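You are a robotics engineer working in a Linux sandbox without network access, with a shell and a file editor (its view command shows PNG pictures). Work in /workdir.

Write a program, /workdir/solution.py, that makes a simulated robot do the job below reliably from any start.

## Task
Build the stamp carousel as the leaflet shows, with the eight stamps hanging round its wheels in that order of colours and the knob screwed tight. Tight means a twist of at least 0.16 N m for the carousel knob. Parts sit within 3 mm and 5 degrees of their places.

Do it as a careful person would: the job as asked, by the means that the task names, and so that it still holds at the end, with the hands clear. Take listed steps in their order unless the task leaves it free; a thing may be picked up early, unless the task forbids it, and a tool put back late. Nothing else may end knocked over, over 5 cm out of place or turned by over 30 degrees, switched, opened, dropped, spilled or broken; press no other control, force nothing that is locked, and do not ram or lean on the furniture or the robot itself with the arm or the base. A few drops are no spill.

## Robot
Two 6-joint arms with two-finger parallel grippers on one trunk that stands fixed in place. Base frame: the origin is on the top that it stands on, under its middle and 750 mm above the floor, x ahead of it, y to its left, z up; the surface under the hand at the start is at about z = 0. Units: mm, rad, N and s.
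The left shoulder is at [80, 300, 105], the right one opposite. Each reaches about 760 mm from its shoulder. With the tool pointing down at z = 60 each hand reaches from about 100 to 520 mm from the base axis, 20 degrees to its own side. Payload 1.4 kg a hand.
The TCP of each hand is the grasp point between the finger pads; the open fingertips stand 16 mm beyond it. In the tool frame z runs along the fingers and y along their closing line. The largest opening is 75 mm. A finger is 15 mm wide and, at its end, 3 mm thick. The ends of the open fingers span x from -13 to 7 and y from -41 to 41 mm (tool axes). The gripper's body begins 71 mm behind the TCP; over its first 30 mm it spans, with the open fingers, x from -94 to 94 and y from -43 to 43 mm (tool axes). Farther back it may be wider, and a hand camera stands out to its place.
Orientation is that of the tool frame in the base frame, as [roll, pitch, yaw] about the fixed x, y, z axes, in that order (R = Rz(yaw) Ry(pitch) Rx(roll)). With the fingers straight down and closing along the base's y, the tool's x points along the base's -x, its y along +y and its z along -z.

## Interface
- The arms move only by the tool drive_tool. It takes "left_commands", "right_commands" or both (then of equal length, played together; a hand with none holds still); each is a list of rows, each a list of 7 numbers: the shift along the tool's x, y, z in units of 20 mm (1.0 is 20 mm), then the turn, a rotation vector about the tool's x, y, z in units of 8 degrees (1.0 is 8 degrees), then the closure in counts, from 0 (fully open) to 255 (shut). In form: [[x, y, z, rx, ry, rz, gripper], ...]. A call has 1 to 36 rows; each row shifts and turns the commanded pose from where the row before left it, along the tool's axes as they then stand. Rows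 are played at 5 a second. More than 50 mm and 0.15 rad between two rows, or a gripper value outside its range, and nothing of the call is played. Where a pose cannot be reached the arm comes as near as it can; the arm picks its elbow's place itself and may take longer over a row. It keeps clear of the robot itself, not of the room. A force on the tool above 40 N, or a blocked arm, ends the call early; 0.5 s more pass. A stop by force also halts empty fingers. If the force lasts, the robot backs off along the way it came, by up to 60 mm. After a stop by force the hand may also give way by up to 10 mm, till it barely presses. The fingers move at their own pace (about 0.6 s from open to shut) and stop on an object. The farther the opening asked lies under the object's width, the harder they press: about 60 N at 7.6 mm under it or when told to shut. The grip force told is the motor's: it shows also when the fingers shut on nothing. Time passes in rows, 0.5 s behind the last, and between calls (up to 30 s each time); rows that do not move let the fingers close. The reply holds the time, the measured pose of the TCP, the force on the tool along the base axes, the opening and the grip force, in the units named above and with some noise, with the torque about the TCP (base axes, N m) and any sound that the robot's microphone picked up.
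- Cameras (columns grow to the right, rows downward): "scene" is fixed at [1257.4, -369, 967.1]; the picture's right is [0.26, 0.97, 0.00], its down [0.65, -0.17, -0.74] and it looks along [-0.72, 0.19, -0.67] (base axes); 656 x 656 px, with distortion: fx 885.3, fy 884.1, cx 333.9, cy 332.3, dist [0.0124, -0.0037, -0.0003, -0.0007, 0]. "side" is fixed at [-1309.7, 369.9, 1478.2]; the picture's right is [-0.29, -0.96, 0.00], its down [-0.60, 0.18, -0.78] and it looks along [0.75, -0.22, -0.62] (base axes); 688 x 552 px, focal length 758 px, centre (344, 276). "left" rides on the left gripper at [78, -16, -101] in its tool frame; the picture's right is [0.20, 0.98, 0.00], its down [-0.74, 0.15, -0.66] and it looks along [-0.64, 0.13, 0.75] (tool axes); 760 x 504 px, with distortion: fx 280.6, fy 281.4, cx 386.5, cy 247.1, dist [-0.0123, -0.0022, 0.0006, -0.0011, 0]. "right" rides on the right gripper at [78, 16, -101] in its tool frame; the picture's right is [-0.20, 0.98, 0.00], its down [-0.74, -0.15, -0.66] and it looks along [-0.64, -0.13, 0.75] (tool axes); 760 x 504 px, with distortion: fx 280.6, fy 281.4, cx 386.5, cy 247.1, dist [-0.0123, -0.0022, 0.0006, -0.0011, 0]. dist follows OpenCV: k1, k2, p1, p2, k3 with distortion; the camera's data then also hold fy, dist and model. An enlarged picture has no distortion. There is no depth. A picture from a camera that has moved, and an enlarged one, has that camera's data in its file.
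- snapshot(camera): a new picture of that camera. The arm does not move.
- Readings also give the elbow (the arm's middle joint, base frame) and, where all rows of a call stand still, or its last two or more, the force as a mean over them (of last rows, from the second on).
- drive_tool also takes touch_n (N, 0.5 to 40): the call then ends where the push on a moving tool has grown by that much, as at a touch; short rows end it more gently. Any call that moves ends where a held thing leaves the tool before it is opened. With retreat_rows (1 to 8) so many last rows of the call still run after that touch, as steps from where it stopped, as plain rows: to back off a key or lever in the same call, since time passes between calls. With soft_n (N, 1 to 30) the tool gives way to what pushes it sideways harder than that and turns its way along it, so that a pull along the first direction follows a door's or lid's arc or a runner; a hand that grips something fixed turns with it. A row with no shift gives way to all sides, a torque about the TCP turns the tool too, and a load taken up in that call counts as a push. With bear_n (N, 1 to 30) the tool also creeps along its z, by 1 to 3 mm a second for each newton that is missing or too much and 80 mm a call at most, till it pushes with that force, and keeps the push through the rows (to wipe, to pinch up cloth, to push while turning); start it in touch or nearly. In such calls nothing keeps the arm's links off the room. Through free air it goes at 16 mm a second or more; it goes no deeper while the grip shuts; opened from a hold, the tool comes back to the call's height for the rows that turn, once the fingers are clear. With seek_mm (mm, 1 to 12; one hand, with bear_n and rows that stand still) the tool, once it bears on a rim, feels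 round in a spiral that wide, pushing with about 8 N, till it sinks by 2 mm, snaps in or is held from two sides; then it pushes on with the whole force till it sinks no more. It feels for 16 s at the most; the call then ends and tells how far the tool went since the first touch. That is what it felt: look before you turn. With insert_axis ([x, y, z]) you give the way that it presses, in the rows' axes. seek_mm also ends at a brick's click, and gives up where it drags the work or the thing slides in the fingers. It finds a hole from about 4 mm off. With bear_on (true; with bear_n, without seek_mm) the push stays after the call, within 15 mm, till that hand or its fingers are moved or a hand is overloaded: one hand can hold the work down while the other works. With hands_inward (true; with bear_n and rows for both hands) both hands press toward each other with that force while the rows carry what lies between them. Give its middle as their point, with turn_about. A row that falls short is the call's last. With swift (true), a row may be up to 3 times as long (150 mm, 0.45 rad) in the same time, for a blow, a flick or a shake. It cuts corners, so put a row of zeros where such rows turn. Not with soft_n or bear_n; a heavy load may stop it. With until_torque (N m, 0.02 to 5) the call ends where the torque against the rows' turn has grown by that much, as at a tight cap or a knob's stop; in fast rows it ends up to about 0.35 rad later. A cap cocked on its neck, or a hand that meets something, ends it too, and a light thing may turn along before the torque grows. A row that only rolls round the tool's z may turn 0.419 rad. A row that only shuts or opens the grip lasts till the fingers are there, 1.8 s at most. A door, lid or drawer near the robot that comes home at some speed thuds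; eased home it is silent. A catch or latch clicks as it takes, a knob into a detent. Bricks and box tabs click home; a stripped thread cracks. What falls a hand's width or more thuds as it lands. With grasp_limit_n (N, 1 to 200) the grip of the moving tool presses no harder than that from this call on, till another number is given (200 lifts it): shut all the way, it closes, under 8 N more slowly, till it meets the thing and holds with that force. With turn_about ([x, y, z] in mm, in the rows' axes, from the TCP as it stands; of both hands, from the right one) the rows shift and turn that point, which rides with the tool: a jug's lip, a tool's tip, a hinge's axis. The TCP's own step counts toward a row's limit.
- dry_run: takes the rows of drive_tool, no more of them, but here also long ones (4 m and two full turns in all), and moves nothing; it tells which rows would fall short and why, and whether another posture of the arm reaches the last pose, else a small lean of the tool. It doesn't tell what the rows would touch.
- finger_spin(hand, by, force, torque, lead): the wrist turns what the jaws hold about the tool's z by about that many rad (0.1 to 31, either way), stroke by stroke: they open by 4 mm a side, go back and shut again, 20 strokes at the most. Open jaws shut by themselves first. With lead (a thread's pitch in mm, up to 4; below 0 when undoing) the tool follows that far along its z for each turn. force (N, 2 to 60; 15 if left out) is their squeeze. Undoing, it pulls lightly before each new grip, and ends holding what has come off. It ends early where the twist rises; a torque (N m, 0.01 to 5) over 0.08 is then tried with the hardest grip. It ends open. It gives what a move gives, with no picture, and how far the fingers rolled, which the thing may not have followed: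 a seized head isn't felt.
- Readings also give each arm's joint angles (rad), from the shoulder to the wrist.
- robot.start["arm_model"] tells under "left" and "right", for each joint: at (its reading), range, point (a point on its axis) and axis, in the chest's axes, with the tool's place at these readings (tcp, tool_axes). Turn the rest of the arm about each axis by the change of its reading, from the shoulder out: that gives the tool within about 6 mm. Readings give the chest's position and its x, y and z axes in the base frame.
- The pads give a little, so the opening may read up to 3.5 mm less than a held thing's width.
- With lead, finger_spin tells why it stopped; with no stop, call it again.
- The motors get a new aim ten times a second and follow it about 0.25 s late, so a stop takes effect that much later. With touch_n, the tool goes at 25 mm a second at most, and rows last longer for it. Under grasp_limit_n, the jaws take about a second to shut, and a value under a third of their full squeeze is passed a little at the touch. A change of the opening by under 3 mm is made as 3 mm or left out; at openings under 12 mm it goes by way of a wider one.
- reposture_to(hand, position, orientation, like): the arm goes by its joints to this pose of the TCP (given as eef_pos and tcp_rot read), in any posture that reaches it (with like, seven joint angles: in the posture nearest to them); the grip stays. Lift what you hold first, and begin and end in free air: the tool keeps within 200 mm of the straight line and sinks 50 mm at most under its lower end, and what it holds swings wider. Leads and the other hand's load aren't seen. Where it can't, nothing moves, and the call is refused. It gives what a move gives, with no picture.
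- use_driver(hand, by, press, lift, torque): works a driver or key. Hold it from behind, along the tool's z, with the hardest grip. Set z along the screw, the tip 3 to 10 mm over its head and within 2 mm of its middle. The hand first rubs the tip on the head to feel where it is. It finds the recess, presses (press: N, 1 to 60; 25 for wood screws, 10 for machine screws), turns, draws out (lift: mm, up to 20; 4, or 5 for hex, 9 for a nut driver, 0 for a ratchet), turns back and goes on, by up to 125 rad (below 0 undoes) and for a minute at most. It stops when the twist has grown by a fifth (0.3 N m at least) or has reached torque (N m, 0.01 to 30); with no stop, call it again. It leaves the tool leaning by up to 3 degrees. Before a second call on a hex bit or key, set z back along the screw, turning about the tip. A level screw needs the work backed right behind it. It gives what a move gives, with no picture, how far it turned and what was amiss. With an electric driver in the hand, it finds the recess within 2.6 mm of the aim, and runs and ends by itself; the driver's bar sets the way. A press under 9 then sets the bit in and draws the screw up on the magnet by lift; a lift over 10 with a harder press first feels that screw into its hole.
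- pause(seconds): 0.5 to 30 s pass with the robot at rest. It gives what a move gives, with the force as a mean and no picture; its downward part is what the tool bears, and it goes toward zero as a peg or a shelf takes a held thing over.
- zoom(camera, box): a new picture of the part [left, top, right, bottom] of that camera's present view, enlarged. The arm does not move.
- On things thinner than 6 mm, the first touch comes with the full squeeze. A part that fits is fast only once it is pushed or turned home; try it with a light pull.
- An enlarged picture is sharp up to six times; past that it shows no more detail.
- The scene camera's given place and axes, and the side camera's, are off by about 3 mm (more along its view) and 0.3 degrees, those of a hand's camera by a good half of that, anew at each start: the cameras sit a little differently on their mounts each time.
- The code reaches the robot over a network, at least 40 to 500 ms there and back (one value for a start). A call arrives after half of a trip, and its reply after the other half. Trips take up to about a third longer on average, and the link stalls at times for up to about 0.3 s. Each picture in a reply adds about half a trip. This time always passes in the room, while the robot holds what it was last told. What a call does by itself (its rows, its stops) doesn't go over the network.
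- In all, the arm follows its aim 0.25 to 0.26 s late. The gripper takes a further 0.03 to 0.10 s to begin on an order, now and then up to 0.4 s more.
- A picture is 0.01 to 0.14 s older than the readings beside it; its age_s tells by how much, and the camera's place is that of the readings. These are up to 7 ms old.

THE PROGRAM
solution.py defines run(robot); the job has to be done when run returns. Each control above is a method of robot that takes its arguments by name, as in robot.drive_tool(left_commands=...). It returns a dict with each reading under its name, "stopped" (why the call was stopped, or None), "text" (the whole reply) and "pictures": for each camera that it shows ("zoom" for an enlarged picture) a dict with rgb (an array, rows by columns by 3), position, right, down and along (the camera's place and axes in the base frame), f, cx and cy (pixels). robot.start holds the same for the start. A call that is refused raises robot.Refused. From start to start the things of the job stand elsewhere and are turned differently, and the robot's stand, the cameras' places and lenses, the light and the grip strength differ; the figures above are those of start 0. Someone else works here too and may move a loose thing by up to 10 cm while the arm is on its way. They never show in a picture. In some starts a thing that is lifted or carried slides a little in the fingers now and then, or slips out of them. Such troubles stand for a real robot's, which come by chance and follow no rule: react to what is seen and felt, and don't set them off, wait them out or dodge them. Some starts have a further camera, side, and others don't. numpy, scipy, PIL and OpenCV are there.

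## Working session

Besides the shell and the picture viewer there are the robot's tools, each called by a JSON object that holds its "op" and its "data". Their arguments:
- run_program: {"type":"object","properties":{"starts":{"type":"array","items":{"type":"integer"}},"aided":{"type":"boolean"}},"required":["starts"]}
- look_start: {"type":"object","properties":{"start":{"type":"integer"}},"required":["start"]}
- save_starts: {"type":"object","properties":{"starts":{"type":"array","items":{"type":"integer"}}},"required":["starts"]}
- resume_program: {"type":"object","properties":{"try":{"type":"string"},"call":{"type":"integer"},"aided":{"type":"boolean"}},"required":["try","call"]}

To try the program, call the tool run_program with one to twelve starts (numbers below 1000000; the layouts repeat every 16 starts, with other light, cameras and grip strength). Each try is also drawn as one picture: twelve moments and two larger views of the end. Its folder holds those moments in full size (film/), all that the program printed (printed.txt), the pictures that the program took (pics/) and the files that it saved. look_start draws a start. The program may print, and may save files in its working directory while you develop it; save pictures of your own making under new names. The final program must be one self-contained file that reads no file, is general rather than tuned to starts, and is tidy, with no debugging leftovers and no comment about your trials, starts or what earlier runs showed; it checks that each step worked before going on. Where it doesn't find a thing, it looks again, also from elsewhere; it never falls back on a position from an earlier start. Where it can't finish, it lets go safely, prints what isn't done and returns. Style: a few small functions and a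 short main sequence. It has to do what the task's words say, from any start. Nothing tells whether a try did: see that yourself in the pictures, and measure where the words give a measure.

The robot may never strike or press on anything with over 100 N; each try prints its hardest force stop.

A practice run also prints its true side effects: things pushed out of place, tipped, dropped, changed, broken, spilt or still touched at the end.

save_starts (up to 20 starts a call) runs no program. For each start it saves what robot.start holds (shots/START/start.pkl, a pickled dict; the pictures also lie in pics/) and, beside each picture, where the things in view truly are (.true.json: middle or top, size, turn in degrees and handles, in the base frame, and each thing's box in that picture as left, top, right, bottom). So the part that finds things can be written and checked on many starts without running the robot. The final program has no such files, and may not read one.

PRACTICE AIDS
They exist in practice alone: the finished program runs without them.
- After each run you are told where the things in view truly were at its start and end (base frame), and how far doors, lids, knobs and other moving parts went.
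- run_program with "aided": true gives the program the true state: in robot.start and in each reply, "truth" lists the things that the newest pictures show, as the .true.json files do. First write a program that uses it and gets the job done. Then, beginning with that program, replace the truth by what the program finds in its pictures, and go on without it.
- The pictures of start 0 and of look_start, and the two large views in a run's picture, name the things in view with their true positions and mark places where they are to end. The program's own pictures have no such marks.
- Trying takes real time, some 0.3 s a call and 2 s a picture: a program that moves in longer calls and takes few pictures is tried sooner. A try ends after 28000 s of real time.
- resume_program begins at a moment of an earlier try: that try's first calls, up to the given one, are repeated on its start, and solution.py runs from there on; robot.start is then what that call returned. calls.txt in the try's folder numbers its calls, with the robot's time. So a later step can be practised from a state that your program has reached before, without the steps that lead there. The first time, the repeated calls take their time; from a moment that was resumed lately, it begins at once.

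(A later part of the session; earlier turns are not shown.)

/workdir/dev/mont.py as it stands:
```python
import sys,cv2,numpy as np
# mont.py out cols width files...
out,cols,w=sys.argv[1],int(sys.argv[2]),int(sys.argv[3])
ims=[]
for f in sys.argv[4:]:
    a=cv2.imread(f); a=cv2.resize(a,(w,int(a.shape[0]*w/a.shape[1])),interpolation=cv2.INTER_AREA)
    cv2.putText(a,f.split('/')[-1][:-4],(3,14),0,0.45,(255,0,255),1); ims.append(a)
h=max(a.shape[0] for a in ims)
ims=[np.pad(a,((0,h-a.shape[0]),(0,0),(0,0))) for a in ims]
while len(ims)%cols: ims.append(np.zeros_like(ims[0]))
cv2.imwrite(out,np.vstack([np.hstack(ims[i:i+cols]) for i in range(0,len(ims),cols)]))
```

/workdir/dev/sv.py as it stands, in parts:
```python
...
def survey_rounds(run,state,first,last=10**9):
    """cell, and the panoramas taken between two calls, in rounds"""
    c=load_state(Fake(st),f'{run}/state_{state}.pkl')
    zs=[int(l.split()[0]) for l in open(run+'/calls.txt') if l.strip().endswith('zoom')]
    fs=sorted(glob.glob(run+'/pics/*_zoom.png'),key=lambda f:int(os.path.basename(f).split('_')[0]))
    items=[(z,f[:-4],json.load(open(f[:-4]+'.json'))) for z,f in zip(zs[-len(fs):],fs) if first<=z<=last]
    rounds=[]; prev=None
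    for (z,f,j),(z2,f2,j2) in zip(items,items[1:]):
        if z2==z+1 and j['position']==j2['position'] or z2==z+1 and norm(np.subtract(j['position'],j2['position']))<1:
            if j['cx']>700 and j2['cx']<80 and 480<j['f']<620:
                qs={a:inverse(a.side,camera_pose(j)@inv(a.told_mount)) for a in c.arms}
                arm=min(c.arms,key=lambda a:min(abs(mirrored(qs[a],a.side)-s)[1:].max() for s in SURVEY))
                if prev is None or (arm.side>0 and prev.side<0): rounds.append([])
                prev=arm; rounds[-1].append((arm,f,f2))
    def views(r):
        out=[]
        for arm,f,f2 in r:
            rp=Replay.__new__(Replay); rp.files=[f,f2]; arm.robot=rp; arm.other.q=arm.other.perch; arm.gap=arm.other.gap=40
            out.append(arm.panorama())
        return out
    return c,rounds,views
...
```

View /tmp/m.png

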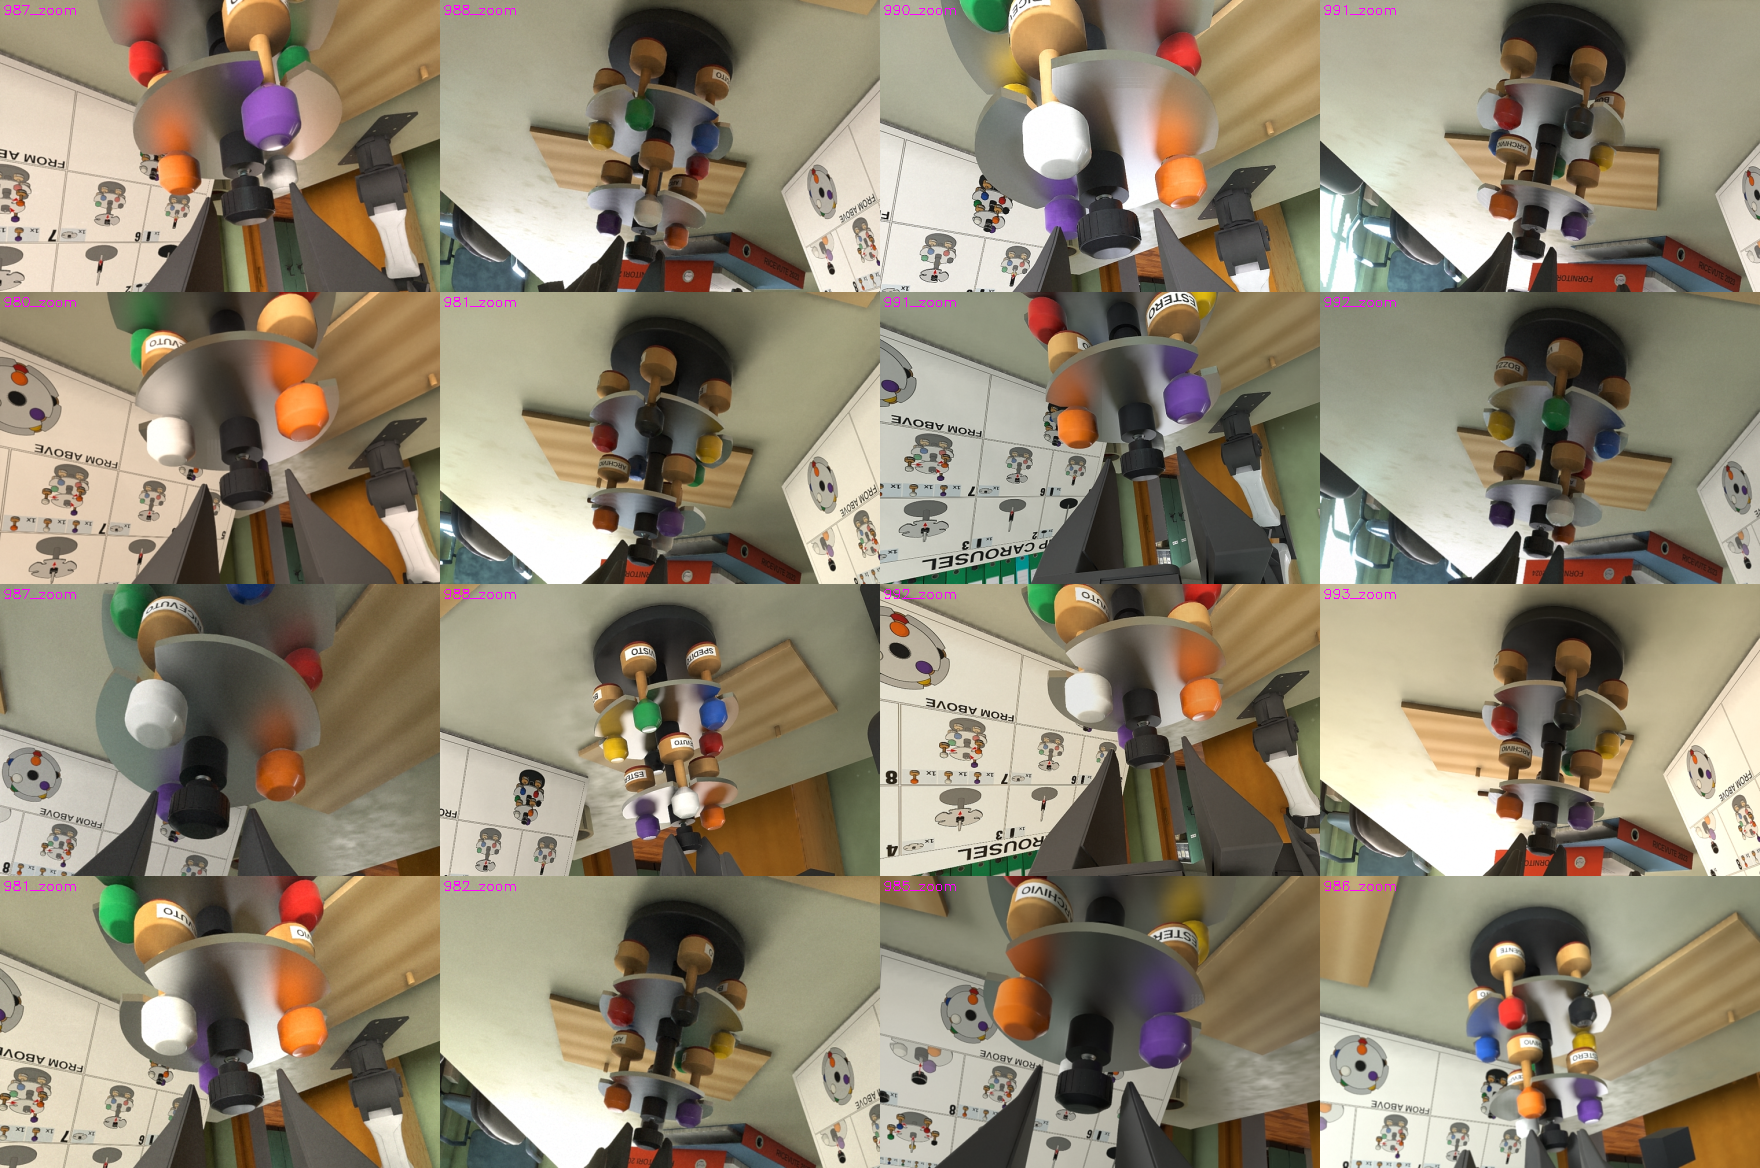

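```bash
cd /workdir && for s in 9008 9009 9010 9011 9012 9013 9014 9015; do ls runs/066_start$s/pics/*zoom*.png | sort -t/ -k4 -n | tail -2; done > /tmp/l.txt; python3 dev/mont.py /tmp/m.png 4 440 $(cat /tmp/l.txt); for f in runs/06[13]*/debug.txt runs/059*/debug.txt; do echo $f $(grep "   truth" $f | tail -1 | grep -o -E "[a-z]+\[[^]]*\]t[0-9.A-Za-z]+" | sed -E 's/\[.*\]t/:/; s/y$//' | tr '\n' ' '); done | cut -c6-260
```

```text
061_start6002/debug.txt carousel:0 spacer:0 large:0y92 urgent:0 shipped:0 checked:0 draft:0 void:0 spacer:0 small:0 filed:0 received:0 export:0y6 carousel:0
061_start6004/debug.txt carousel:0 spacer:0y64 large:0 urgent:0 shipped:0 checked:0 draft:0y53 void:1 spacer:0 small:0 filed:0y172 received:0 export:0 carousel:0y149
061_start6005/debug.txt carousel:0 spacer:0 large:0 urgent:0 shipped:0 checked:0 draft:1y3 void:0y43 spacer:0y30 small:0 filed:1 received:1 export:0 carousel:0
061_start6007/debug.txt carousel:0 spacer:0y67 large:0 urgent:1 shipped:0 checked:0 draft:0 void:1y110 spacer:0y0 small:0 filed:0 received:0 export:0 carousel:0
061_start6009/debug.txt carousel:0 spacer:0y13 large:0 urgent:0 shipped:0y63 checked:0 draft:1 void:0y121 spacer:0 small:0y2 filed:1y35 received:0y65 export:2y94 carousel:0
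061_start6010/debug.txt carousel:0
061_start6013/debug.txt carousel:0y132 spacer:0 large:0 urgent:1 shipped:0y92 checked:0 draft:0y79 void:0 spacer:0 small:0 filed:1 received:0 export:0y12 carousel:0
061_start6015/debug.txt carousel:0 spacer:0 large:0 urgent:0 shipped:0y31 checked:0y36 draft:0 void:0 spacer:0y121 small:0y46 filed:0y72 received:1 export:0 carousel:0
063_start6010/debug.txt carousel:0 spacer:0 large:0 urgent:0 shipped:0y46 checked:0 draft:0 void:0y119 spacer:0 small:0 filed:1 received:0y6 export:0 carousel:0y4
063_start7008/debug.txt carousel:0 spacer:0 large:0y172 urgent:1 shipped:1y167 checked:1y2 draft:0y12 void:0y84 spacer:0y66 small:0y101 filed:1 received:0y52 export:0y14 carousel:0y120
063_start7009/debug.txt carousel:0 spacer:0 large:0 urgent:1y20 shipped:1y156 checked:0y59 draft:0 void:0 spacer:0 small:0y24 filed:0 received:1y51 export:0y9 carousel:0y160
063_start7010/debug.txt carousel:0 spacer:0 large:0y92 urgent:0 shipped:1 checked:0 draft:0 void:0 spacer:0 small:0 filed:0 received:0 export:0y7 carousel:0
063_start7014/debug.txt carousel:0 spacer:0 large:0 urgent:0 shipped:0 checked:0 draft:0 void:1y168 spacer:0 small:0 filed:0 received:0y18 export:0 carousel:0y27
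063_start7016/debug.txt carousel:0 spacer:0 large:0 urgent:0 shipped:1 checked:0 draft:1 void:0 spacer:0 small:0 filed:0y93 received:0y10 export:0 carousel:0y105
063_start7019/debug.txt carousel:0y86 spacer:0y11 large:0 urgent:0 shipped:0y117 checked:0 draft:0 void:0 spacer:0 small:0 filed:0 received:0 export:0 carousel:0y115
063_start7022/debug.txt carousel:0y151 spacer:0y137 large:0 urgent:0y4 shipped:0 checked:1 draft:1 void:0 spacer:0y167 small:0y180 filed:1y85 received:0y11 export:0 carousel:0y4
059_start5008/debug.txt carousel:0 spacer:0 large:0y171 urgent:1 shipped:0y169 checked:0y22 draft:1y23 void:0y94 spacer:0y33 small:0y100 filed:1 received:0y51 export:0y14 carousel:0y88
059_start5009/debug.txt carousel:0 spacer:0 large:0 urgent:1y28 shipped:2y164 checked:0y65 void:6y2
059_start5011/debug.txt carousel:0 spacer:0y112 large:0 urgent:0y10 shipped:0y155 checked:0 draft:0 void:0y34 spacer:0y32 small:0y73 filed:0 received:0y24 export:0y9 carousel:0y0
059_start5012/debug.txt carousel:0 spacer:0y66 large:0 urgent:1 shipped:1y0 checked:1 draft:0y48 void:1y28 spacer:0 small:0 filed:1 received:0 export:0y4 carousel:0y136
059_start5014/debug.txt carousel:0 spacer:0 large:0 urgent:2 shipped:0 checked:1 draft:0 void:0y155 spacer:0y46 small:0 filed:0 received:0 export:0y4 carousel:0y118
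059_start5019/debug.txt carousel:0y86 spacer:0y10 large:0 urgent:1 shipped:1y76 checked:0 draft:0 void:0 spacer:0 small:0 filed:1 received:1 export:0 carousel:0y110
```

View /tmp/m.png

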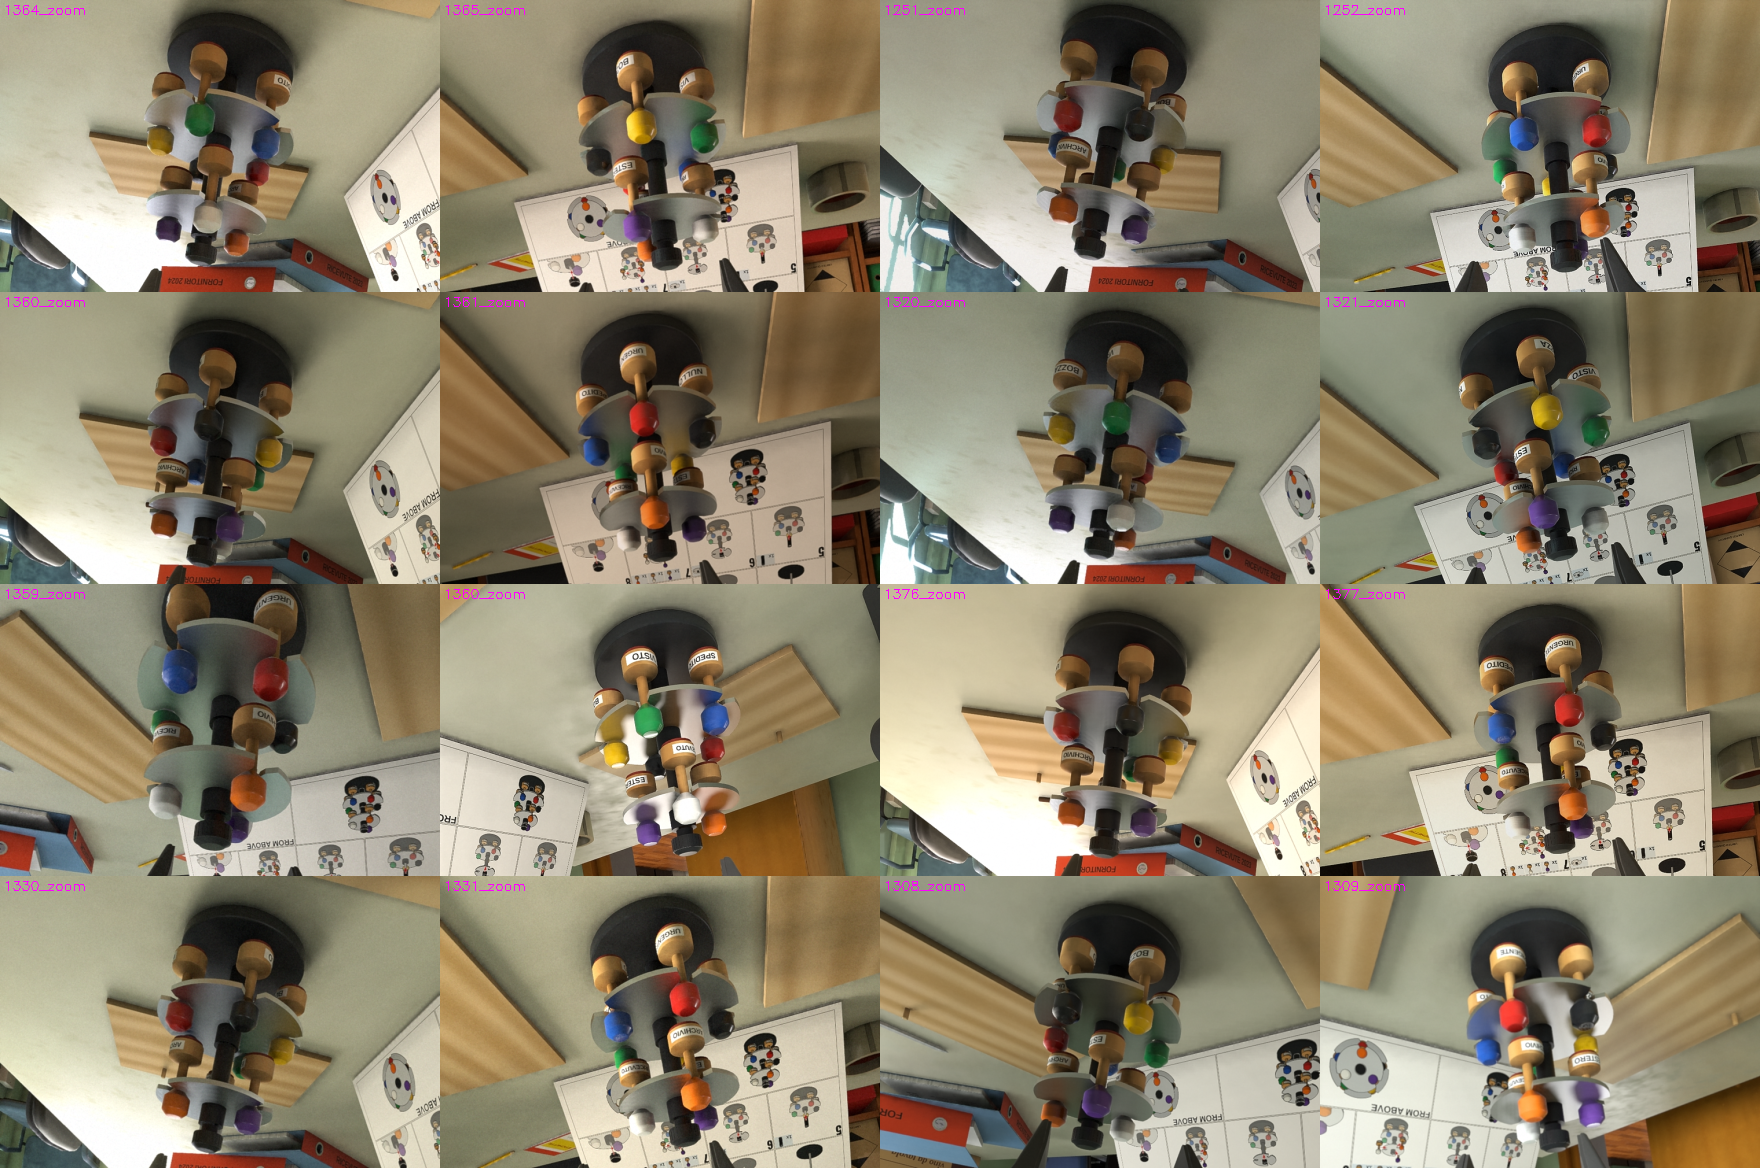

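{"op": "run_program", "data": {"starts": [9016,9017,9018,9019,9020,9021,9022,9023]}}

```text
start 9016: the program ran to its end; ended at 1666 s after 1261 calls; force stops 0; side effects: none; picture: runs/067_start9016/film.png
truly, at the start (base frame, mm): carousel foot middle [365.0, -43.0, 91.0], turned -67.0 degrees; spacer tube middle [125.0, 53.0, 36.0], turned 66.0 degrees; large stamp wheel middle [251.0, 179.0, 19.0], turned -59.0 degrees; urgent stamp middle [449.0, -210.0, 43.0], turned -39.0 degrees; shipped stamp middle [144.0, 2.0, 43.0], turned -86.0 degrees; checked stamp middle [459.0, -302.0, 43.0], turned -39.0 degrees; draft stamp middle [173.0, 67.0, 43.0], turned -45.0 degrees; void stamp middle [36.0, 169.0, 14.0], turned -137.0 degrees; spacer tube middle [615.0, -220.0, 36.0], turned 168.0 degrees; small stamp wheel middle [581.0, -114.0, 19.0], turned -123.0 degrees; filed stamp middle [205.0, -16.0, 43.0], turned 75.0 degrees; received stamp middle [409.0, -261.0, 43.0], turned -39.0 degrees; export stamp middle [500.0, -251.0, 43.0], turned -39.0 degrees; carousel knob middle [696.0, -257.0, 12.0], turned 54.0 degrees; tape roll middle [403.0, 382.0, 24.0], turned -135.0 degrees; right stamp board middle [528.0, -216.0, 12.0], turned -39.0 degrees
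truly, at the end (base frame, mm): carousel foot middle [366.0, -44.0, 91.0], turned -68.0 degrees; spacer tube middle [366.0, -44.0, 46.0], turned -12.0 degrees; large stamp wheel middle [367.0, -44.0, 84.0], turned -106.0 degrees; urgent stamp middle [399.0, -86.0, 65.0], turned 4.0 degrees; shipped stamp middle [416.0, -26.0, 65.0], turned -104.0 degrees; checked stamp middle [365.0, 8.0, 65.0], turned -32.0 degrees; draft stamp middle [316.0, -29.0, 65.0], turned -5.0 degrees; void stamp middle [337.0, -87.0, 65.0], turned -45.0 degrees; spacer tube middle [366.0, -44.0, 123.0], turned -169.0 degrees; small stamp wheel middle [366.0, -44.0, 161.0], turned -83.0 degrees; filed stamp middle [389.0, -75.0, 142.0], turned 93.0 degrees; received stamp middle [381.0, -9.0, 142.0], turned -12.0 degrees; export stamp middle [327.0, -48.0, 142.0], turned -27.0 degrees; carousel knob middle [366.0, -44.0, 185.0], turned 105.0 degrees; left stamp board middle [205.0, 99.0, 12.0], turned -45.0 degrees; tape roll middle [403.0, 382.0, 24.0], turned -135.0 degrees
The carousel is built and its knob is tight.

start 9017: the program ran to its end; ended at 1611 s after 1263 calls; force stops 0; side effects: none; picture: runs/067_start9017/film.png
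truly, at the start (base frame, mm): carousel foot middle [324.0, 116.0, 91.0], turned -80.0 degrees; spacer tube middle [202.0, 434.0, 28.0], turned 103.0 degrees; large stamp wheel middle [393.0, 308.0, 19.0], turned -93.0 degrees; urgent stamp middle [273.0, -106.0, 43.0], turned -86.0 degrees; shipped stamp middle [151.0, 260.0, 35.0], turned 127.0 degrees; checked stamp middle [213.0, -175.0, 43.0], turned -86.0 degrees; draft stamp middle [279.0, 314.0, 43.0], turned -93.0 degrees; void stamp middle [204.0, 338.0, 43.0], turned 137.0 degrees; spacer tube middle [252.0, -237.0, 36.0], turned -86.0 degrees; small stamp wheel middle [440.0, -204.0, 19.0], turned -5.0 degrees; filed stamp middle [236.0, 249.0, 43.0], turned 29.0 degrees; received stamp middle [463.0, -92.0, 43.0], turned 41.0 degrees; export stamp middle [366.0, -115.0, 43.0], turned 85.0 degrees; carousel knob middle [342.0, -239.0, 20.0], turned -86.0 degrees; left stamp board middle [324.0, 312.0, 12.0], turned -93.0 degrees; ballpoint pen middle [271.0, -320.0, 4.0], turned -172.0 degrees
truly, at the end (base frame, mm): carousel foot middle [324.0, 115.0, 91.0], turned -80.0 degrees; spacer tube middle [324.0, 115.0, 123.0], turned -118.0 degrees; large stamp wheel middle [325.0, 115.0, 84.0], turned -145.0 degrees; urgent stamp middle [323.0, 62.0, 65.0], turned -58.0 degrees; shipped stamp middle [374.0, 98.0, 65.0], turned 102.0 degrees; checked stamp middle [356.0, 156.0, 65.0], turned -84.0 degrees; draft stamp middle [295.0, 158.0, 65.0], turned -170.0 degrees; void stamp middle [275.0, 100.0, 65.0], turned 102.0 degrees; spacer tube middle [324.0, 115.0, 46.0], turned -38.0 degrees; small stamp wheel middle [324.0, 116.0, 161.0], turned 1.0 degrees; filed stamp middle [325.0, 77.0, 142.0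], turned 35.0 degrees; received stamp middle [357.0, 135.0, 142.0], turned 51.0 degrees; export stamp middle [291.0, 134.0, 142.0], turned 95.0 degrees; carousel knob middle [324.0, 115.0, 185.0], turned -44.0 degrees; left stamp board middle [324.0, 312.0, 12.0], turned -93.0 degrees; right stamp board middle [322.0, -168.0, 12.0], turned -86.0 degrees
The carousel is built and its knob is tight.

start 9018: the program ran to its end; ended at 1800 s after 1235 calls; force stops 0; side effects: none; picture: runs/067_start9018/film.png
truly, at the start (base frame, mm): carousel foot middle [378.0, 160.0, 91.0], turned -111.0 degrees; spacer tube middle [257.0, 502.0, 28.0], turned -107.0 degrees; large stamp wheel middle [424.0, 347.0, 19.0], turned 10.0 degrees; urgent stamp middle [291.0, -46.0, 43.0], turned -85.0 degrees; shipped stamp middle [135.0, 317.0, 14.0], turned 80.0 degrees; checked stamp middle [232.0, -115.0, 43.0], turned -85.0 degrees; draft stamp middle [264.0, 319.0, 43.0], turned -71.0 degrees; void stamp middle [307.0, 400.0, 43.0], turned 159.0 degrees; spacer tube middle [272.0, -177.0, 36.0], turned -85.0 degrees; small stamp wheel middle [441.0, -22.0, 19.0], turned -8.0 degrees; filed stamp middle [249.0, 386.0, 43.0], turned 7.0 degrees; received stamp middle [384.0, -132.0, 43.0], turned -17.0 degrees; export stamp middle [436.0, -197.0, 43.0], turned -71.0 degrees; carousel knob middle [466.0, -122.0, 20.0], turned -32.0 degrees; ballpoint pen middle [321.0, -270.0, 4.0], turned -172.0 degrees; left stamp board middle [365.0, 375.0, 12.0], turned -90.0 degrees
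truly, at the end (base frame, mm): carousel foot middle [378.0, 159.0, 91.0], turned -111.0 degrees; spacer tube middle [377.0, 160.0, 123.0], turned -164.0 degrees; large stamp wheel middle [378.0, 160.0, 84.0], turned -43.0 degrees; urgent stamp middle [384.0, 211.0, 65.0], turned -52.0 degrees; shipped stamp middle [330.0, 181.0, 65.0], turned 54.0 degrees; checked stamp middle [342.0, 121.0, 65.0], turned -32.0 degrees; draft stamp middle [403.0, 114.0, 65.0], turned -133.0 degrees; void stamp middle [430.0, 170.0, 65.0], turned 157.0 degrees; spacer tube middle [378.0, 159.0, 46.0], turned -95.0 degrees; small stamp wheel middle [378.0, 160.0, 161.0], turned -67.0 degrees; filed stamp middle [382.0, 198.0, 142.0], turned -108.0 degrees; received stamp middle [342.0, 144.0, 142.0], turned 10.0 degrees; export stamp middle [408.0, 137.0, 142.0], turned -48.0 degrees; carousel knob middle [378.0, 159.0, 185.0], turned -10.0 degrees; right stamp board middle [341.0, -107.0, 12.0], turned -85.0 degrees; left stamp board middle [365.0, 375.0, 12.0], turned -90.0 degrees
truly, parts that move: file cover turns from 0 (shut) to 178 (open) degrees: -0 at the start, -0 to -0 on the way, -0 at the end
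The carousel is built and its knob is tight.

start 9019: the program ran to its end; ended at 2016 s after 1559 calls; force stops 0; side effects: none; picture: runs/067_start9019/film.png
truly, at the start (base frame, mm): carousel foot middle [358.0, 186.0, 91.0], turned 86.0 degrees; spacer tube middle [221.0, 371.0, 36.0], turned 80.0 degrees; large stamp wheel middle [442.0, 406.0, 19.0], turned -81.0 degrees; urgent stamp middle [479.0, -262.0, 14.0], turned -15.0 degrees; shipped stamp middle [296.0, 472.0, 43.0], turned 150.0 degrees; checked stamp middle [255.0, -95.0, 43.0], turned -90.0 degrees; draft stamp middle [275.0, 329.0, 43.0], turned 0.0 degrees; void stamp middle [259.0, 373.0, 43.0], turned -88.0 degrees; spacer tube middle [290.0, -160.0, 36.0], turned -90.0 degrees; small stamp wheel middle [490.0, -19.0, 19.0], turned 175.0 degrees; filed stamp middle [327.0, 310.0, 43.0], turned -88.0 degrees; received stamp middle [255.0, -30.0, 43.0], turned -90.0 degrees; export stamp middle [320.0, -95.0, 43.0], turned -90.0 degrees; carousel knob middle [453.0, -154.0, 20.0], turned 89.0 degrees; left stamp board middle [369.0, 377.0, 12.0], turned -88.0 degrees; ballpoint pen middle [321.0, -270.0, 4.0], turned -172.0 degrees
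truly, at the end (base frame, mm): carousel foot middle [334.0, 142.0, 91.0], turned 95.0 degrees; spacer tube middle [333.0, 142.0, 123.0], turned -11.0 degrees; large stamp wheel middle [334.0, 141.0, 84.0], turned -118.0 degrees; urgent stamp middle [385.0, 148.0, 65.0], turned -51.0 degrees; shipped stamp middle [343.0, 193.0, 65.0], turned 113.0 degrees; checked stamp middle [287.0, 167.0, 65.0], turned -62.0 degrees; draft stamp middle [296.0, 105.0, 65.0], turned -58.0 degrees; void stamp middle [356.0, 94.0, 65.0], turned -143.0 degrees; spacer tube middle [333.0, 142.0, 46.0], turned -63.0 degrees; small stamp wheel middle [334.0, 141.0, 161.0], turned -144.0 degrees; filed stamp middle [371.0, 146.0, 142.0], turned -98.0 degrees; received stamp middle [311.0, 172.0, 142.0], turned -53.0 degrees; export stamp middle [318.0, 106.0, 142.0], turned -57.0 degrees; carousel knob middle [334.0, 142.0, 185.0], turned 107.0 degrees; left stamp board middle [369.0, 377.0, 12.0], turned -88.0 degrees; ballpoint pen middle [321.0, -270.0, 4.0], turned -172.0 degrees
truly, parts that move: file cover turns from 0 (shut) to 178 (open) degrees: -0 at the start, -0 to -0 on the way, -0 at the end
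Trouble: the carousel is not where it was
The carousel is built and its knob is tight.

start 9020: the program ran to its end; ended at 2212 s after 1535 calls; force stops 0; side effects: none; picture: runs/067_start9020/film.png
truly, at the start (base frame, mm): carousel foot middle [335.0, 8.0, 91.0], turned -80.0 degrees; spacer tube middle [200.0, 269.0, 36.0], turned -151.0 degrees; large stamp wheel middle [397.0, 184.0, 19.0], turned -98.0 degrees; urgent stamp middle [259.0, -163.0, 43.0], turned -90.0 degrees; shipped stamp middle [205.0, 160.0, 43.0], turned -90.0 degrees; checked stamp middle [450.0, -393.0, 14.0], turned -10.0 degrees; draft stamp middle [254.0, 247.0, 43.0], turned -155.0 degrees; void stamp middle [205.0, 225.0, 43.0], turned -90.0 degrees; spacer tube middle [228.0, -292.0, 36.0], turned -90.0 degrees; small stamp wheel middle [403.0, -214.0, 19.0], turned 8.0 degrees; filed stamp middle [270.0, 160.0, 43.0], turned -90.0 degrees; received stamp middle [194.0, -162.0, 43.0], turned -90.0 degrees; export stamp middle [258.0, -228.0, 43.0], turned -90.0 degrees; carousel knob middle [386.0, -380.0, 12.0], turned 32.0 degrees; left stamp board middle [315.0, 225.0, 12.0], turned -90.0 degrees; right stamp board middle [303.0, -228.0, 12.0], turned -90.0 degrees
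truly, at the end (base frame, mm): carousel foot middle [335.0, 8.0, 91.0], turned -81.0 degrees; spacer tube middle [336.0, 8.0, 123.0], turned -153.0 degrees; large stamp wheel middle [336.0, 7.0, 84.0], turned -103.0 degrees; urgent stamp middle [309.0, -38.0, 65.0], turned -64.0 degrees; shipped stamp middle [370.0, -32.0, 65.0], turned -120.0 degrees; checked stamp middle [384.0, 29.0, 65.0], turned 170.0 degrees; draft stamp middle [331.0, 59.0, 65.0], turned 119.0 degrees; void stamp middle [284.0, 19.0, 65.0], turned -136.0 degrees; spacer tube middle [335.0, 8.0, 46.0], turned -35.0 degrees; small stamp wheel middle [335.0, 8.0, 161.0], turned 89.0 degrees; filed stamp middle [316.0, -25.0, 142.0], turned -110.0 degrees; received stamp middle [374.0, 7.0, 142.0], turned -60.0 degrees; export stamp middle [317.0, 42.0, 142.0], turned -73.0 degrees; carousel knob middle [335.0, 8.0, 185.0], turned 88.0 degrees; right stamp board middle [303.0, -228.0, 12.0], turned -90.0 degrees; left stamp board middle [315.0, 225.0, 12.0], turned -90.0 degrees
Trouble: a part is not where it was
Trouble: the carousel is not where it was
Trouble: a part is not where it was
The carousel is built and its knob is tight.

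start 9021: the program ran to its end; ended at 1386 s after 998 calls; force stops 0; side effects: none; picture: runs/067_start9021/film.png
truly, at the start (base frame, mm): carousel foot middle [307.0, -75.0, 91.0], turned 132.0 degrees; spacer tube middle [103.0, 64.0, 36.0], turned -147.0 degrees; large stamp wheel middle [262.0, 156.0, 19.0], turned -42.0 degrees; urgent stamp middle [460.0, -219.0, 43.0], turned -45.0 degrees; shipped stamp middle [203.0, 63.0, 43.0], turned 88.0 degrees; checked stamp middle [460.0, -311.0, 43.0], turned -45.0 degrees; draft stamp middle [142.0, 96.0, 43.0], turned 136.0 degrees; void stamp middle [109.0, 8.0, 43.0], turned -126.0 degrees; spacer tube middle [643.0, -242.0, 36.0], turned -120.0 degrees; small stamp wheel middle [590.0, -133.0, 19.0], turned -108.0 degrees; filed stamp middle [130.0, -115.0, 14.0], turned -32.0 degrees; received stamp middle [414.0, -265.0, 43.0], turned -45.0 degrees; export stamp middle [506.0, -265.0, 43.0], turned -45.0 degrees; carousel knob middle [686.0, -271.0, 12.0], turned -109.0 degrees; tape roll middle [403.0, 382.0, 24.0], turned -135.0 degrees; right stamp board middle [537.0, -233.0, 12.0], turned -45.0 degrees
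truly, at the end (base frame, mm): carousel foot middle [246.0, -149.0, 91.0], turned 135.0 degrees; spacer tube middle [246.0, -149.0, 46.0], turned -174.0 degrees; large stamp wheel middle [246.0, -149.0, 84.0], turned -94.0 degrees; urgent stamp middle [226.0, -197.0, 65.0], turned 12.0 degrees; shipped stamp middle [285.0, -183.0, 65.0], turned 97.0 degrees; checked stamp middle [290.0, -121.0, 65.0], turned -24.0 degrees; draft stamp middle [233.0, -98.0, 65.0], turned 115.0 degrees; void stamp middle [193.0, -145.0, 65.0], turned -128.0 degrees; spacer tube middle [246.0, -149.0, 123.0], turned -72.0 degrees; small stamp wheel middle [246.0, -149.0, 161.0], turned -142.0 degrees; filed stamp middle [71.0, -72.0, 14.0], turned -37.0 degrees; received stamp middle [283.0, -142.0, 142.0], turned -6.0 degrees; export stamp middle [223.0, -119.0, 142.0], turned 31.0 degrees; carousel knob middle [686.0, -271.0, 12.0], turned -109.0 degrees; left stamp board middle [216.0, 105.0, 12.0], turned -42.0 degrees
Trouble: the carousel is not where it was
Trouble: the right arm was stopped: the part slipped out of its fingers
Trouble: the left arm was stopped: the part slipped out of its fingers
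Trouble: the part's place is out of reach
Trouble: no place to put the part down
Trouble: the part's place is out of reach
Trouble: no place to put the part down
Trouble: the left arm was stopped: stopped in row 7 (left hand): the held thing left the tool; the commanded pose is now the measured one
Trouble: the left arm was stopped: the part slipped out of its fingers
Not done (the left arm was stopped: the part slipped out of its fingers). Not fitted: orange, knob. The knob may not be tight.

start 9022: the program ran to its end; ended at 2033 s after 1537 calls; force stops 0; side effects: none; picture: runs/067_start9022/film.png
truly, at the start (base frame, mm): carousel foot middle [352.0, -30.0, 91.0], turned 152.0 degrees; spacer tube middle [207.0, 7.0, 36.0], turned 174.0 degrees; large stamp wheel middle [246.0, 160.0, 19.0], turned -41.0 degrees; urgent stamp middle [435.0, -221.0, 43.0], turned -47.0 degrees; shipped stamp middle [152.0, 5.0, 43.0], turned -40.0 degrees; checked stamp middle [432.0, -313.0, 43.0], turned -47.0 degrees; draft stamp middle [120.0, 44.0, 43.0], turned -168.0 degrees; void stamp middle [104.0, -102.0, 14.0], turned 128.0 degrees; spacer tube middle [714.0, -230.0, 28.0], turned 139.0 degrees; small stamp wheel middle [570.0, -138.0, 19.0], turned 138.0 degrees; filed stamp middle [66.0, -61.0, 14.0], turned 132.0 degrees; received stamp middle [388.0, -265.0, 43.0], turned -47.0 degrees; export stamp middle [480.0, -268.0, 43.0], turned -47.0 degrees; carousel knob middle [589.0, -265.0, 20.0], turned -60.0 degrees; tape roll middle [403.0, 382.0, 24.0], turned -135.0 degrees; right stamp board middle [513.0, -237.0, 12.0], turned -47.0 degrees
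truly, at the end (base frame, mm): carousel foot middle [352.0, -30.0, 91.0], turned 151.0 degrees; spacer tube middle [352.0, -30.0, 46.0], turned 168.0 degrees; large stamp wheel middle [352.0, -30.0, 84.0], turned -86.0 degrees; urgent stamp middle [396.0, -58.0, 65.0], turned -5.0 degrees; shipped stamp middle [393.0, 3.0, 65.0], turned -39.0 degrees; checked stamp middle [333.0, 19.0, 65.0], turned -57.0 degrees; draft stamp middle [299.0, -34.0, 65.0], turned -120.0 degrees; void stamp middle [339.0, -81.0, 65.0], turned -162.0 degrees; spacer tube middle [352.0, -30.0, 123.0], turned -169.0 degrees; small stamp wheel middle [352.0, -31.0, 161.0], turned 177.0 degrees; filed stamp middle [384.0, -51.0, 142.0], turned 123.0 degrees; received stamp middle [354.0, 8.0, 142.0], turned -12.0 degrees; export stamp middle [317.0, -48.0, 142.0], turned -7.0 degrees; carousel knob middle [352.0, -30.0, 185.0], turned 0.0 degrees; left stamp board middle [198.0, 116.0, 12.0], turned -42.0 degrees; tape roll middle [403.0, 382.0, 24.0], turned -135.0 degrees
Trouble: the left arm was stopped: the part slipped out of its fingers
Trouble: the left arm was stopped: stopped in row 6 (left hand): the held thing left the tool; the commanded pose is now the measured one
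Trouble: the left arm was stopped: the part slipped out of its fingers
The carousel is built and its knob is tight.

start 9023: the program ran to its end; ended at 1898 s after 1284 calls; force stops 0; side effects: none; picture: runs/067_start9023/film.png
truly, at the start (base frame, mm): carousel foot middle [336.0, -58.0, 91.0], turned -39.0 degrees; spacer tube middle [106.0, 92.0, 36.0], turned -45.0 degrees; large stamp wheel middle [253.0, 147.0, 19.0], turned -45.0 degrees; urgent stamp middle [444.0, -214.0, 43.0], turned -41.0 degrees; shipped stamp middle [159.0, 80.0, 43.0], turned 73.0 degrees; checked stamp middle [451.0, -306.0, 43.0], turned -41.0 degrees; draft stamp middle [216.0, 23.0, 43.0], turned -7.0 degrees; void stamp middle [117.0, 42.0, 43.0], turned -168.0 degrees; spacer tube middle [651.0, -290.0, 28.0], turned 77.0 degrees; small stamp wheel middle [606.0, -148.0, 19.0], turned 39.0 degrees; filed stamp middle [27.0, 157.0, 14.0], turned 55.0 degrees; received stamp middle [401.0, -263.0, 43.0], turned -41.0 degrees; export stamp middle [493.0, -257.0, 43.0], turned -41.0 degrees; carousel knob middle [587.0, -259.0, 20.0], turned -41.0 degrees; tape roll middle [403.0, 382.0, 24.0], turned -135.0 degrees; right stamp board middle [523.0, -223.0, 12.0], turned -41.0 degrees
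truly, at the end (base frame, mm): carousel foot middle [337.0, -59.0, 91.0], turned -40.0 degrees; spacer tube middle [337.0, -59.0, 46.0], turned -53.0 degrees; large stamp wheel middle [338.0, -59.0, 84.0], turned -74.0 degrees; urgent stamp middle [286.0, -74.0, 65.0], turned -17.0 degrees; shipped stamp middle [336.0, -111.0, 65.0], turned 19.0 degrees; checked stamp middle [386.0, -77.0, 65.0], turned 59.0 degrees; draft stamp middle [369.0, -17.0, 65.0], turned -4.0 degrees; void stamp middle [308.0, -16.0, 65.0], turned -112.0 degrees; spacer tube middle [337.0, -59.0, 123.0], turned 103.0 degrees; small stamp wheel middle [337.0, -58.0, 161.0], turned 48.0 degrees; filed stamp middle [300.0, -71.0, 142.0], turned 74.0 degrees; received stamp middle [366.0, -84.0, 142.0], turned -44.0 degrees; export stamp middle [345.0, -21.0, 142.0], turned 22.0 degrees; carousel knob middle [337.0, -59.0, 185.0], turned 7.0 degrees; left stamp board middle [205.0, 99.0, 12.0], turned -45.0 degrees; tape roll middle [403.0, 382.0, 24.0], turned -135.0 degrees
The carousel is built and its knob is tight.
```

View /workdir/runs/067_start9021/film.png

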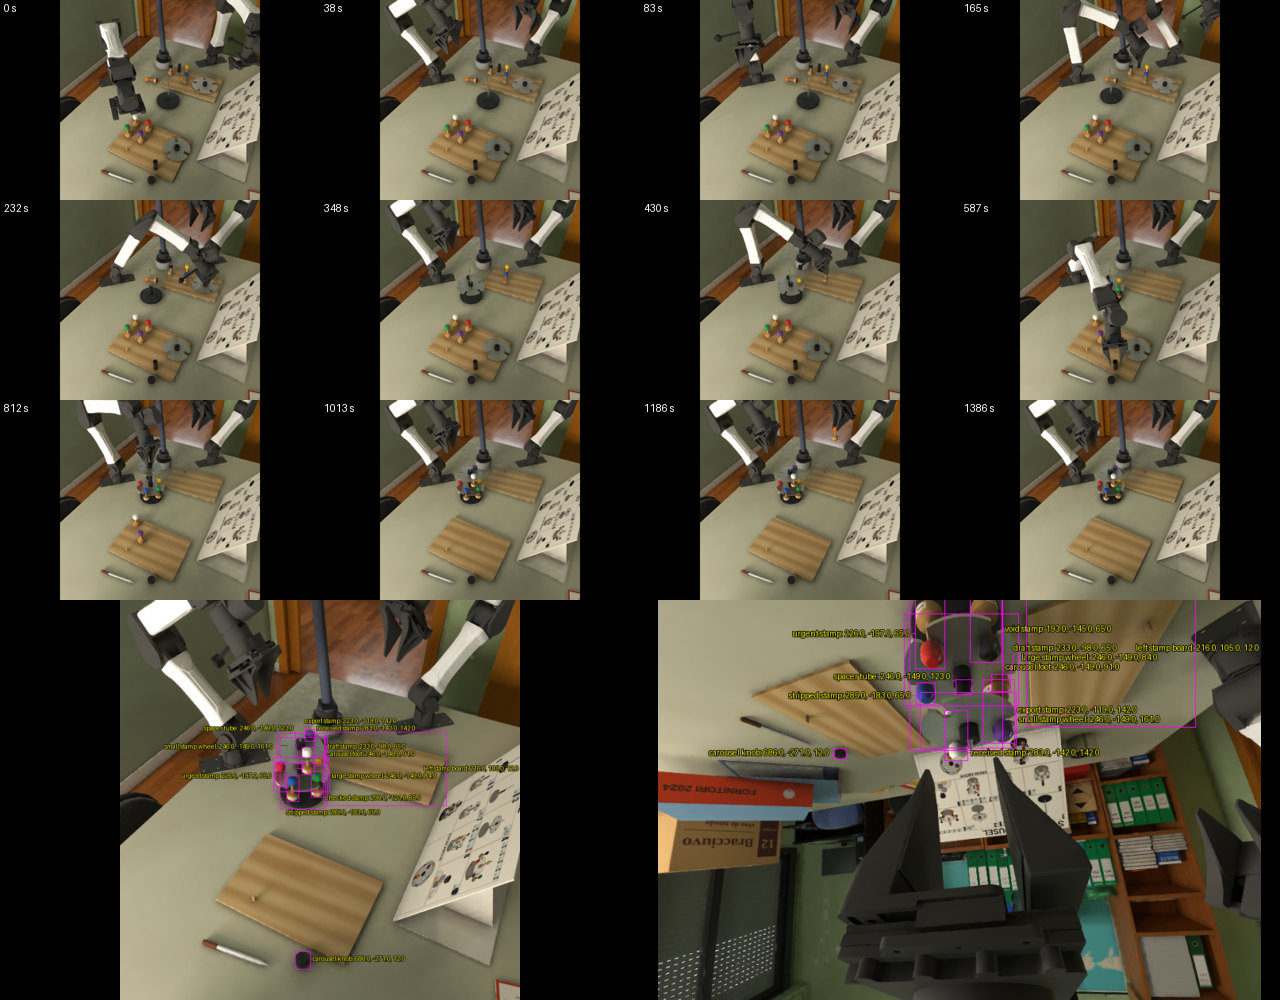

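```bash
cd /workdir
cp solution.py /tmp/solution_066.py; awk '{print $4}' runs/067_start9021/calls.txt | uniq -c | awk '{s+=$1; if ($2!="drive_tool" && $2!="zoom") printf "%s:%s x%s; ", s, $2, $1}'; echo; cat dev/p1.py | head -60; cat dev/mc.py | head -70
```

```text
67:dry_run x1; 70:dry_run x1; 130:dry_run x1; 133:dry_run x1; 178:dry_run x1; 181:dry_run x1; 235:dry_run x1; 238:dry_run x1; 287:dry_run x1; 290:dry_run x1; 336:dry_run x1; 339:dry_run x1; 388:dry_run x1; 391:dry_run x1; 441:dry_run x1; 444:dry_run x1; 508:dry_run x1; 511:dry_run x1; 528:reposture_to x1; 577:dry_run x1; 580:dry_run x1; 638:dry_run x1; 641:dry_run x1; 689:dry_run x1; 692:dry_run x1; 746:dry_run x1; 749:dry_run x1; 766:reposture_to x1; 814:dry_run x1; 817:dry_run x1; 996:reposture_to x1; 
from off import *
import off
st=pickle.load(open('../shots/0/start.pkl','rb'))
def mk(s):
    c=Cell(Fake(st)); P=layout(s); c.built=[p for p in P if p.shape is FOOT]; c.loose=[p for p in P if p.shape is not FOOT]; c.note_places()
    for a in c.arms: a.perch=a.q=a.aim=perch_for(a,c.built[0])
    return c
def show(p): return 'NONE' if p is None else f"{p[1].arm.name[0]}{p[1].tilt/DEG:.0f}:{p[1].cost:.0f}+{p[0]-p[1].cost:.0f}"
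if __name__=='__main__':
  for s in range(int(sys.argv[1]),16,2):
    c=mk(s); t=time.time(); out=f"{s} "+str([(a.perch/DEG).round().astype(int).tolist()[:4] for a in c.arms])
    for sh,h in ((TUBE,16),(LARGE_WHEEL,71),(TUBE,93),(SMALL_WHEEL,148),(KNOB,178)):
        pl=OnRod(c,h); opts=[(direct_plan(c,p,pl),p) for p in c.loose if p.shape is sh]
        out+=' | '+' '.join(show(o) for o,p in opts)
        p=min(opts,key=lambda o:o[0][0] if o[0] else 1e9)[1]; c.loose.remove(p); p.pose=pl.seat(); c.built.append(p)
        if sh is SMALL_WHEEL: c.loose=[p for p in c.loose if p.shape is not STAMP]
    print(out,round(time.time()-t),flush=True)
from p1 import *
def scenario(seed):
    r=np.random.default_rng(seed); s=int(r.integers(16)); k=int(r.integers(1,14)); kind='slip' if r.random()<.7 else 'move'
    if 1000<=seed<2000: k,kind=int(r.choice([2,9])),'slip'
    if 2000<=seed<3000: k,kind=int(r.choice([1,8,13])),'slip'
    c=load_state(Fake(st),f'../mc/state_{s}_{k}.pkl'); _,name,i,_=pickle.load(open(f'../mc/order_{s}.pkl','rb'))[k-1]
    p=c.loose[i]; tier=int(k>7); base,wheel,names=TIERS[tier]
    if p.shape is STAMP:
        for o in list(c.loose):
            if o is not p and o.name in names: c.loose.remove(o); c.taken.append(copy(o)); o.pose=c.slots[o.name].seat(); c.built.append(o)
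        place=c.slots[name]
    else: place=OnRod(c,KNOB_CAUGHT,twirl=18*DEG) if p.shape is KNOB else OnRod(c,base+55*bool(p.shape.slots),slot_over=c.fitted('red')[0] if k==9 else None)
    m,floor=p.middle(),p.floor(); c.taken.append(copy(p))
    blocks=np.vstack([STANDS]+[o.cylinders() for o in c.built+c.loose if o is not p])
    while True:
        if kind=='move':
            p.pose=shifted(c.taken[-1].pose,r.uniform(30,100)*level(r.uniform(0,7))); need=15
        else:
            rest=p.shape.rests[-1] if p.shape is not KNOB else p.shape.rests[r.integers(3)]
            p.pose=resting(p.shape,rest,np.r_[m[:2],floor]+r.uniform(0,60 if p.shape.slots else 100)*level(r.uniform(0,7)),r.uniform(0,7)).pose; need=-8 if p.shape.slots else -1
        if gaps_to(p.balls(),blocks).min()>need and (not p.shape.slots or gaps_to(np.r_[p.at(2),62][None],blocks).min()>-5): break
    c.note_places()
    return c,p,place,f"{seed} L{s} k{k} {kind} {name} {p.middle()[:2].round().astype(int).tolist()} ax{p.pose[:3,2].round(1).tolist()} gap{gaps_to(p.balls(),blocks).min():.0f}"
if __name__=='__main__':
    for seed in eval(sys.argv[1]):
        c,p,place,txt=scenario(seed); t=time.time(); pl=plan_for(c,p,place)
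        print(txt,'NONE' if not pl else f"h{pl[1].hold.height}{'!'*pl[1].cramped} "+show(pl),f"{time.time()-t:.0f}s",flush=True)
```

```bash
cd /workdir && ls runs/067_start9021/pics/*zoom*.png | sort -t/ -k4 -n | sed 's/.*pics\///; s/_zoom.png//' | awk '$1>780' | tr '\n' ' '; echo; sed -n '812,998p' runs/067_start9021/calls.txt | awk '{printf "%s%s ", ($4=="drive_tool"?"d":($4=="zoom"?"z":$4)), (NR%10==9?"["$1"]":"")}'; cat runs/067_start9021/pics/$(ls runs/067_start9021/pics | grep zoom.json | sort -n | tail -1)
```

```text
784 785 791 792 797 802 808 817 818 819 820 823 824 826 827 829 830 832 833 835 836 838 839 841 842 845 846 849 850 852 853 855 856 858 859 861 862 867 873 879 884 889 891 895 906 912 916 918 922 931 937 941 942 943 944 947 951 952 953 954 958 961 963 967 973 979 982 984 988 995 1002 1006 1007 1008 1009 1012 1016 1017 1018 1019 1022 1025 1027 1031 1040 1046 
d d dry_run d z dry_run d d d[820] z d d d d d z d d d[830] d z d d d d z d z d[840] d d z d d d d d d d[850] d d d z d d d d d z[860] d d z d z d d d z d[870] d d d d d d d z d d[880] d d d z d d d z z z[890] z d d z d d d z z z[900] z d d z d d z d z d[910] d d z d d d d d z d[920] d d d d z d d z d z[930] d d d z d d d d d d[940] z d d d d d z d d d[950] z z z z d d z d d d[960] z z z z d d z d d z[970] d z d d d z d d d d[980] d d d d z d d d d d[990] z d d d d reposture_to d d {"position": [180.4, 192.6, 224.2], "right": [0.0726, 0.389, -0.9184], "down": [0.477, 0.7951, 0.3745], "along": [0.8759, -0.4652, -0.1278], "f": 497.0, "cx": 347.1, "cy": 417.1, "age_s": 0.025}
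```

```bash
cd /workdir && python3 dev/mont.py /tmp/m.png 5 370 $(for n in 867 873 879 884 889 891 895 906 912 916 918 922 931 937 941 942 943 944 947 951 967 973 982 988 995; do echo runs/067_start9021/pics/${n}_zoom.png; done)
```

```text
(no output)
```

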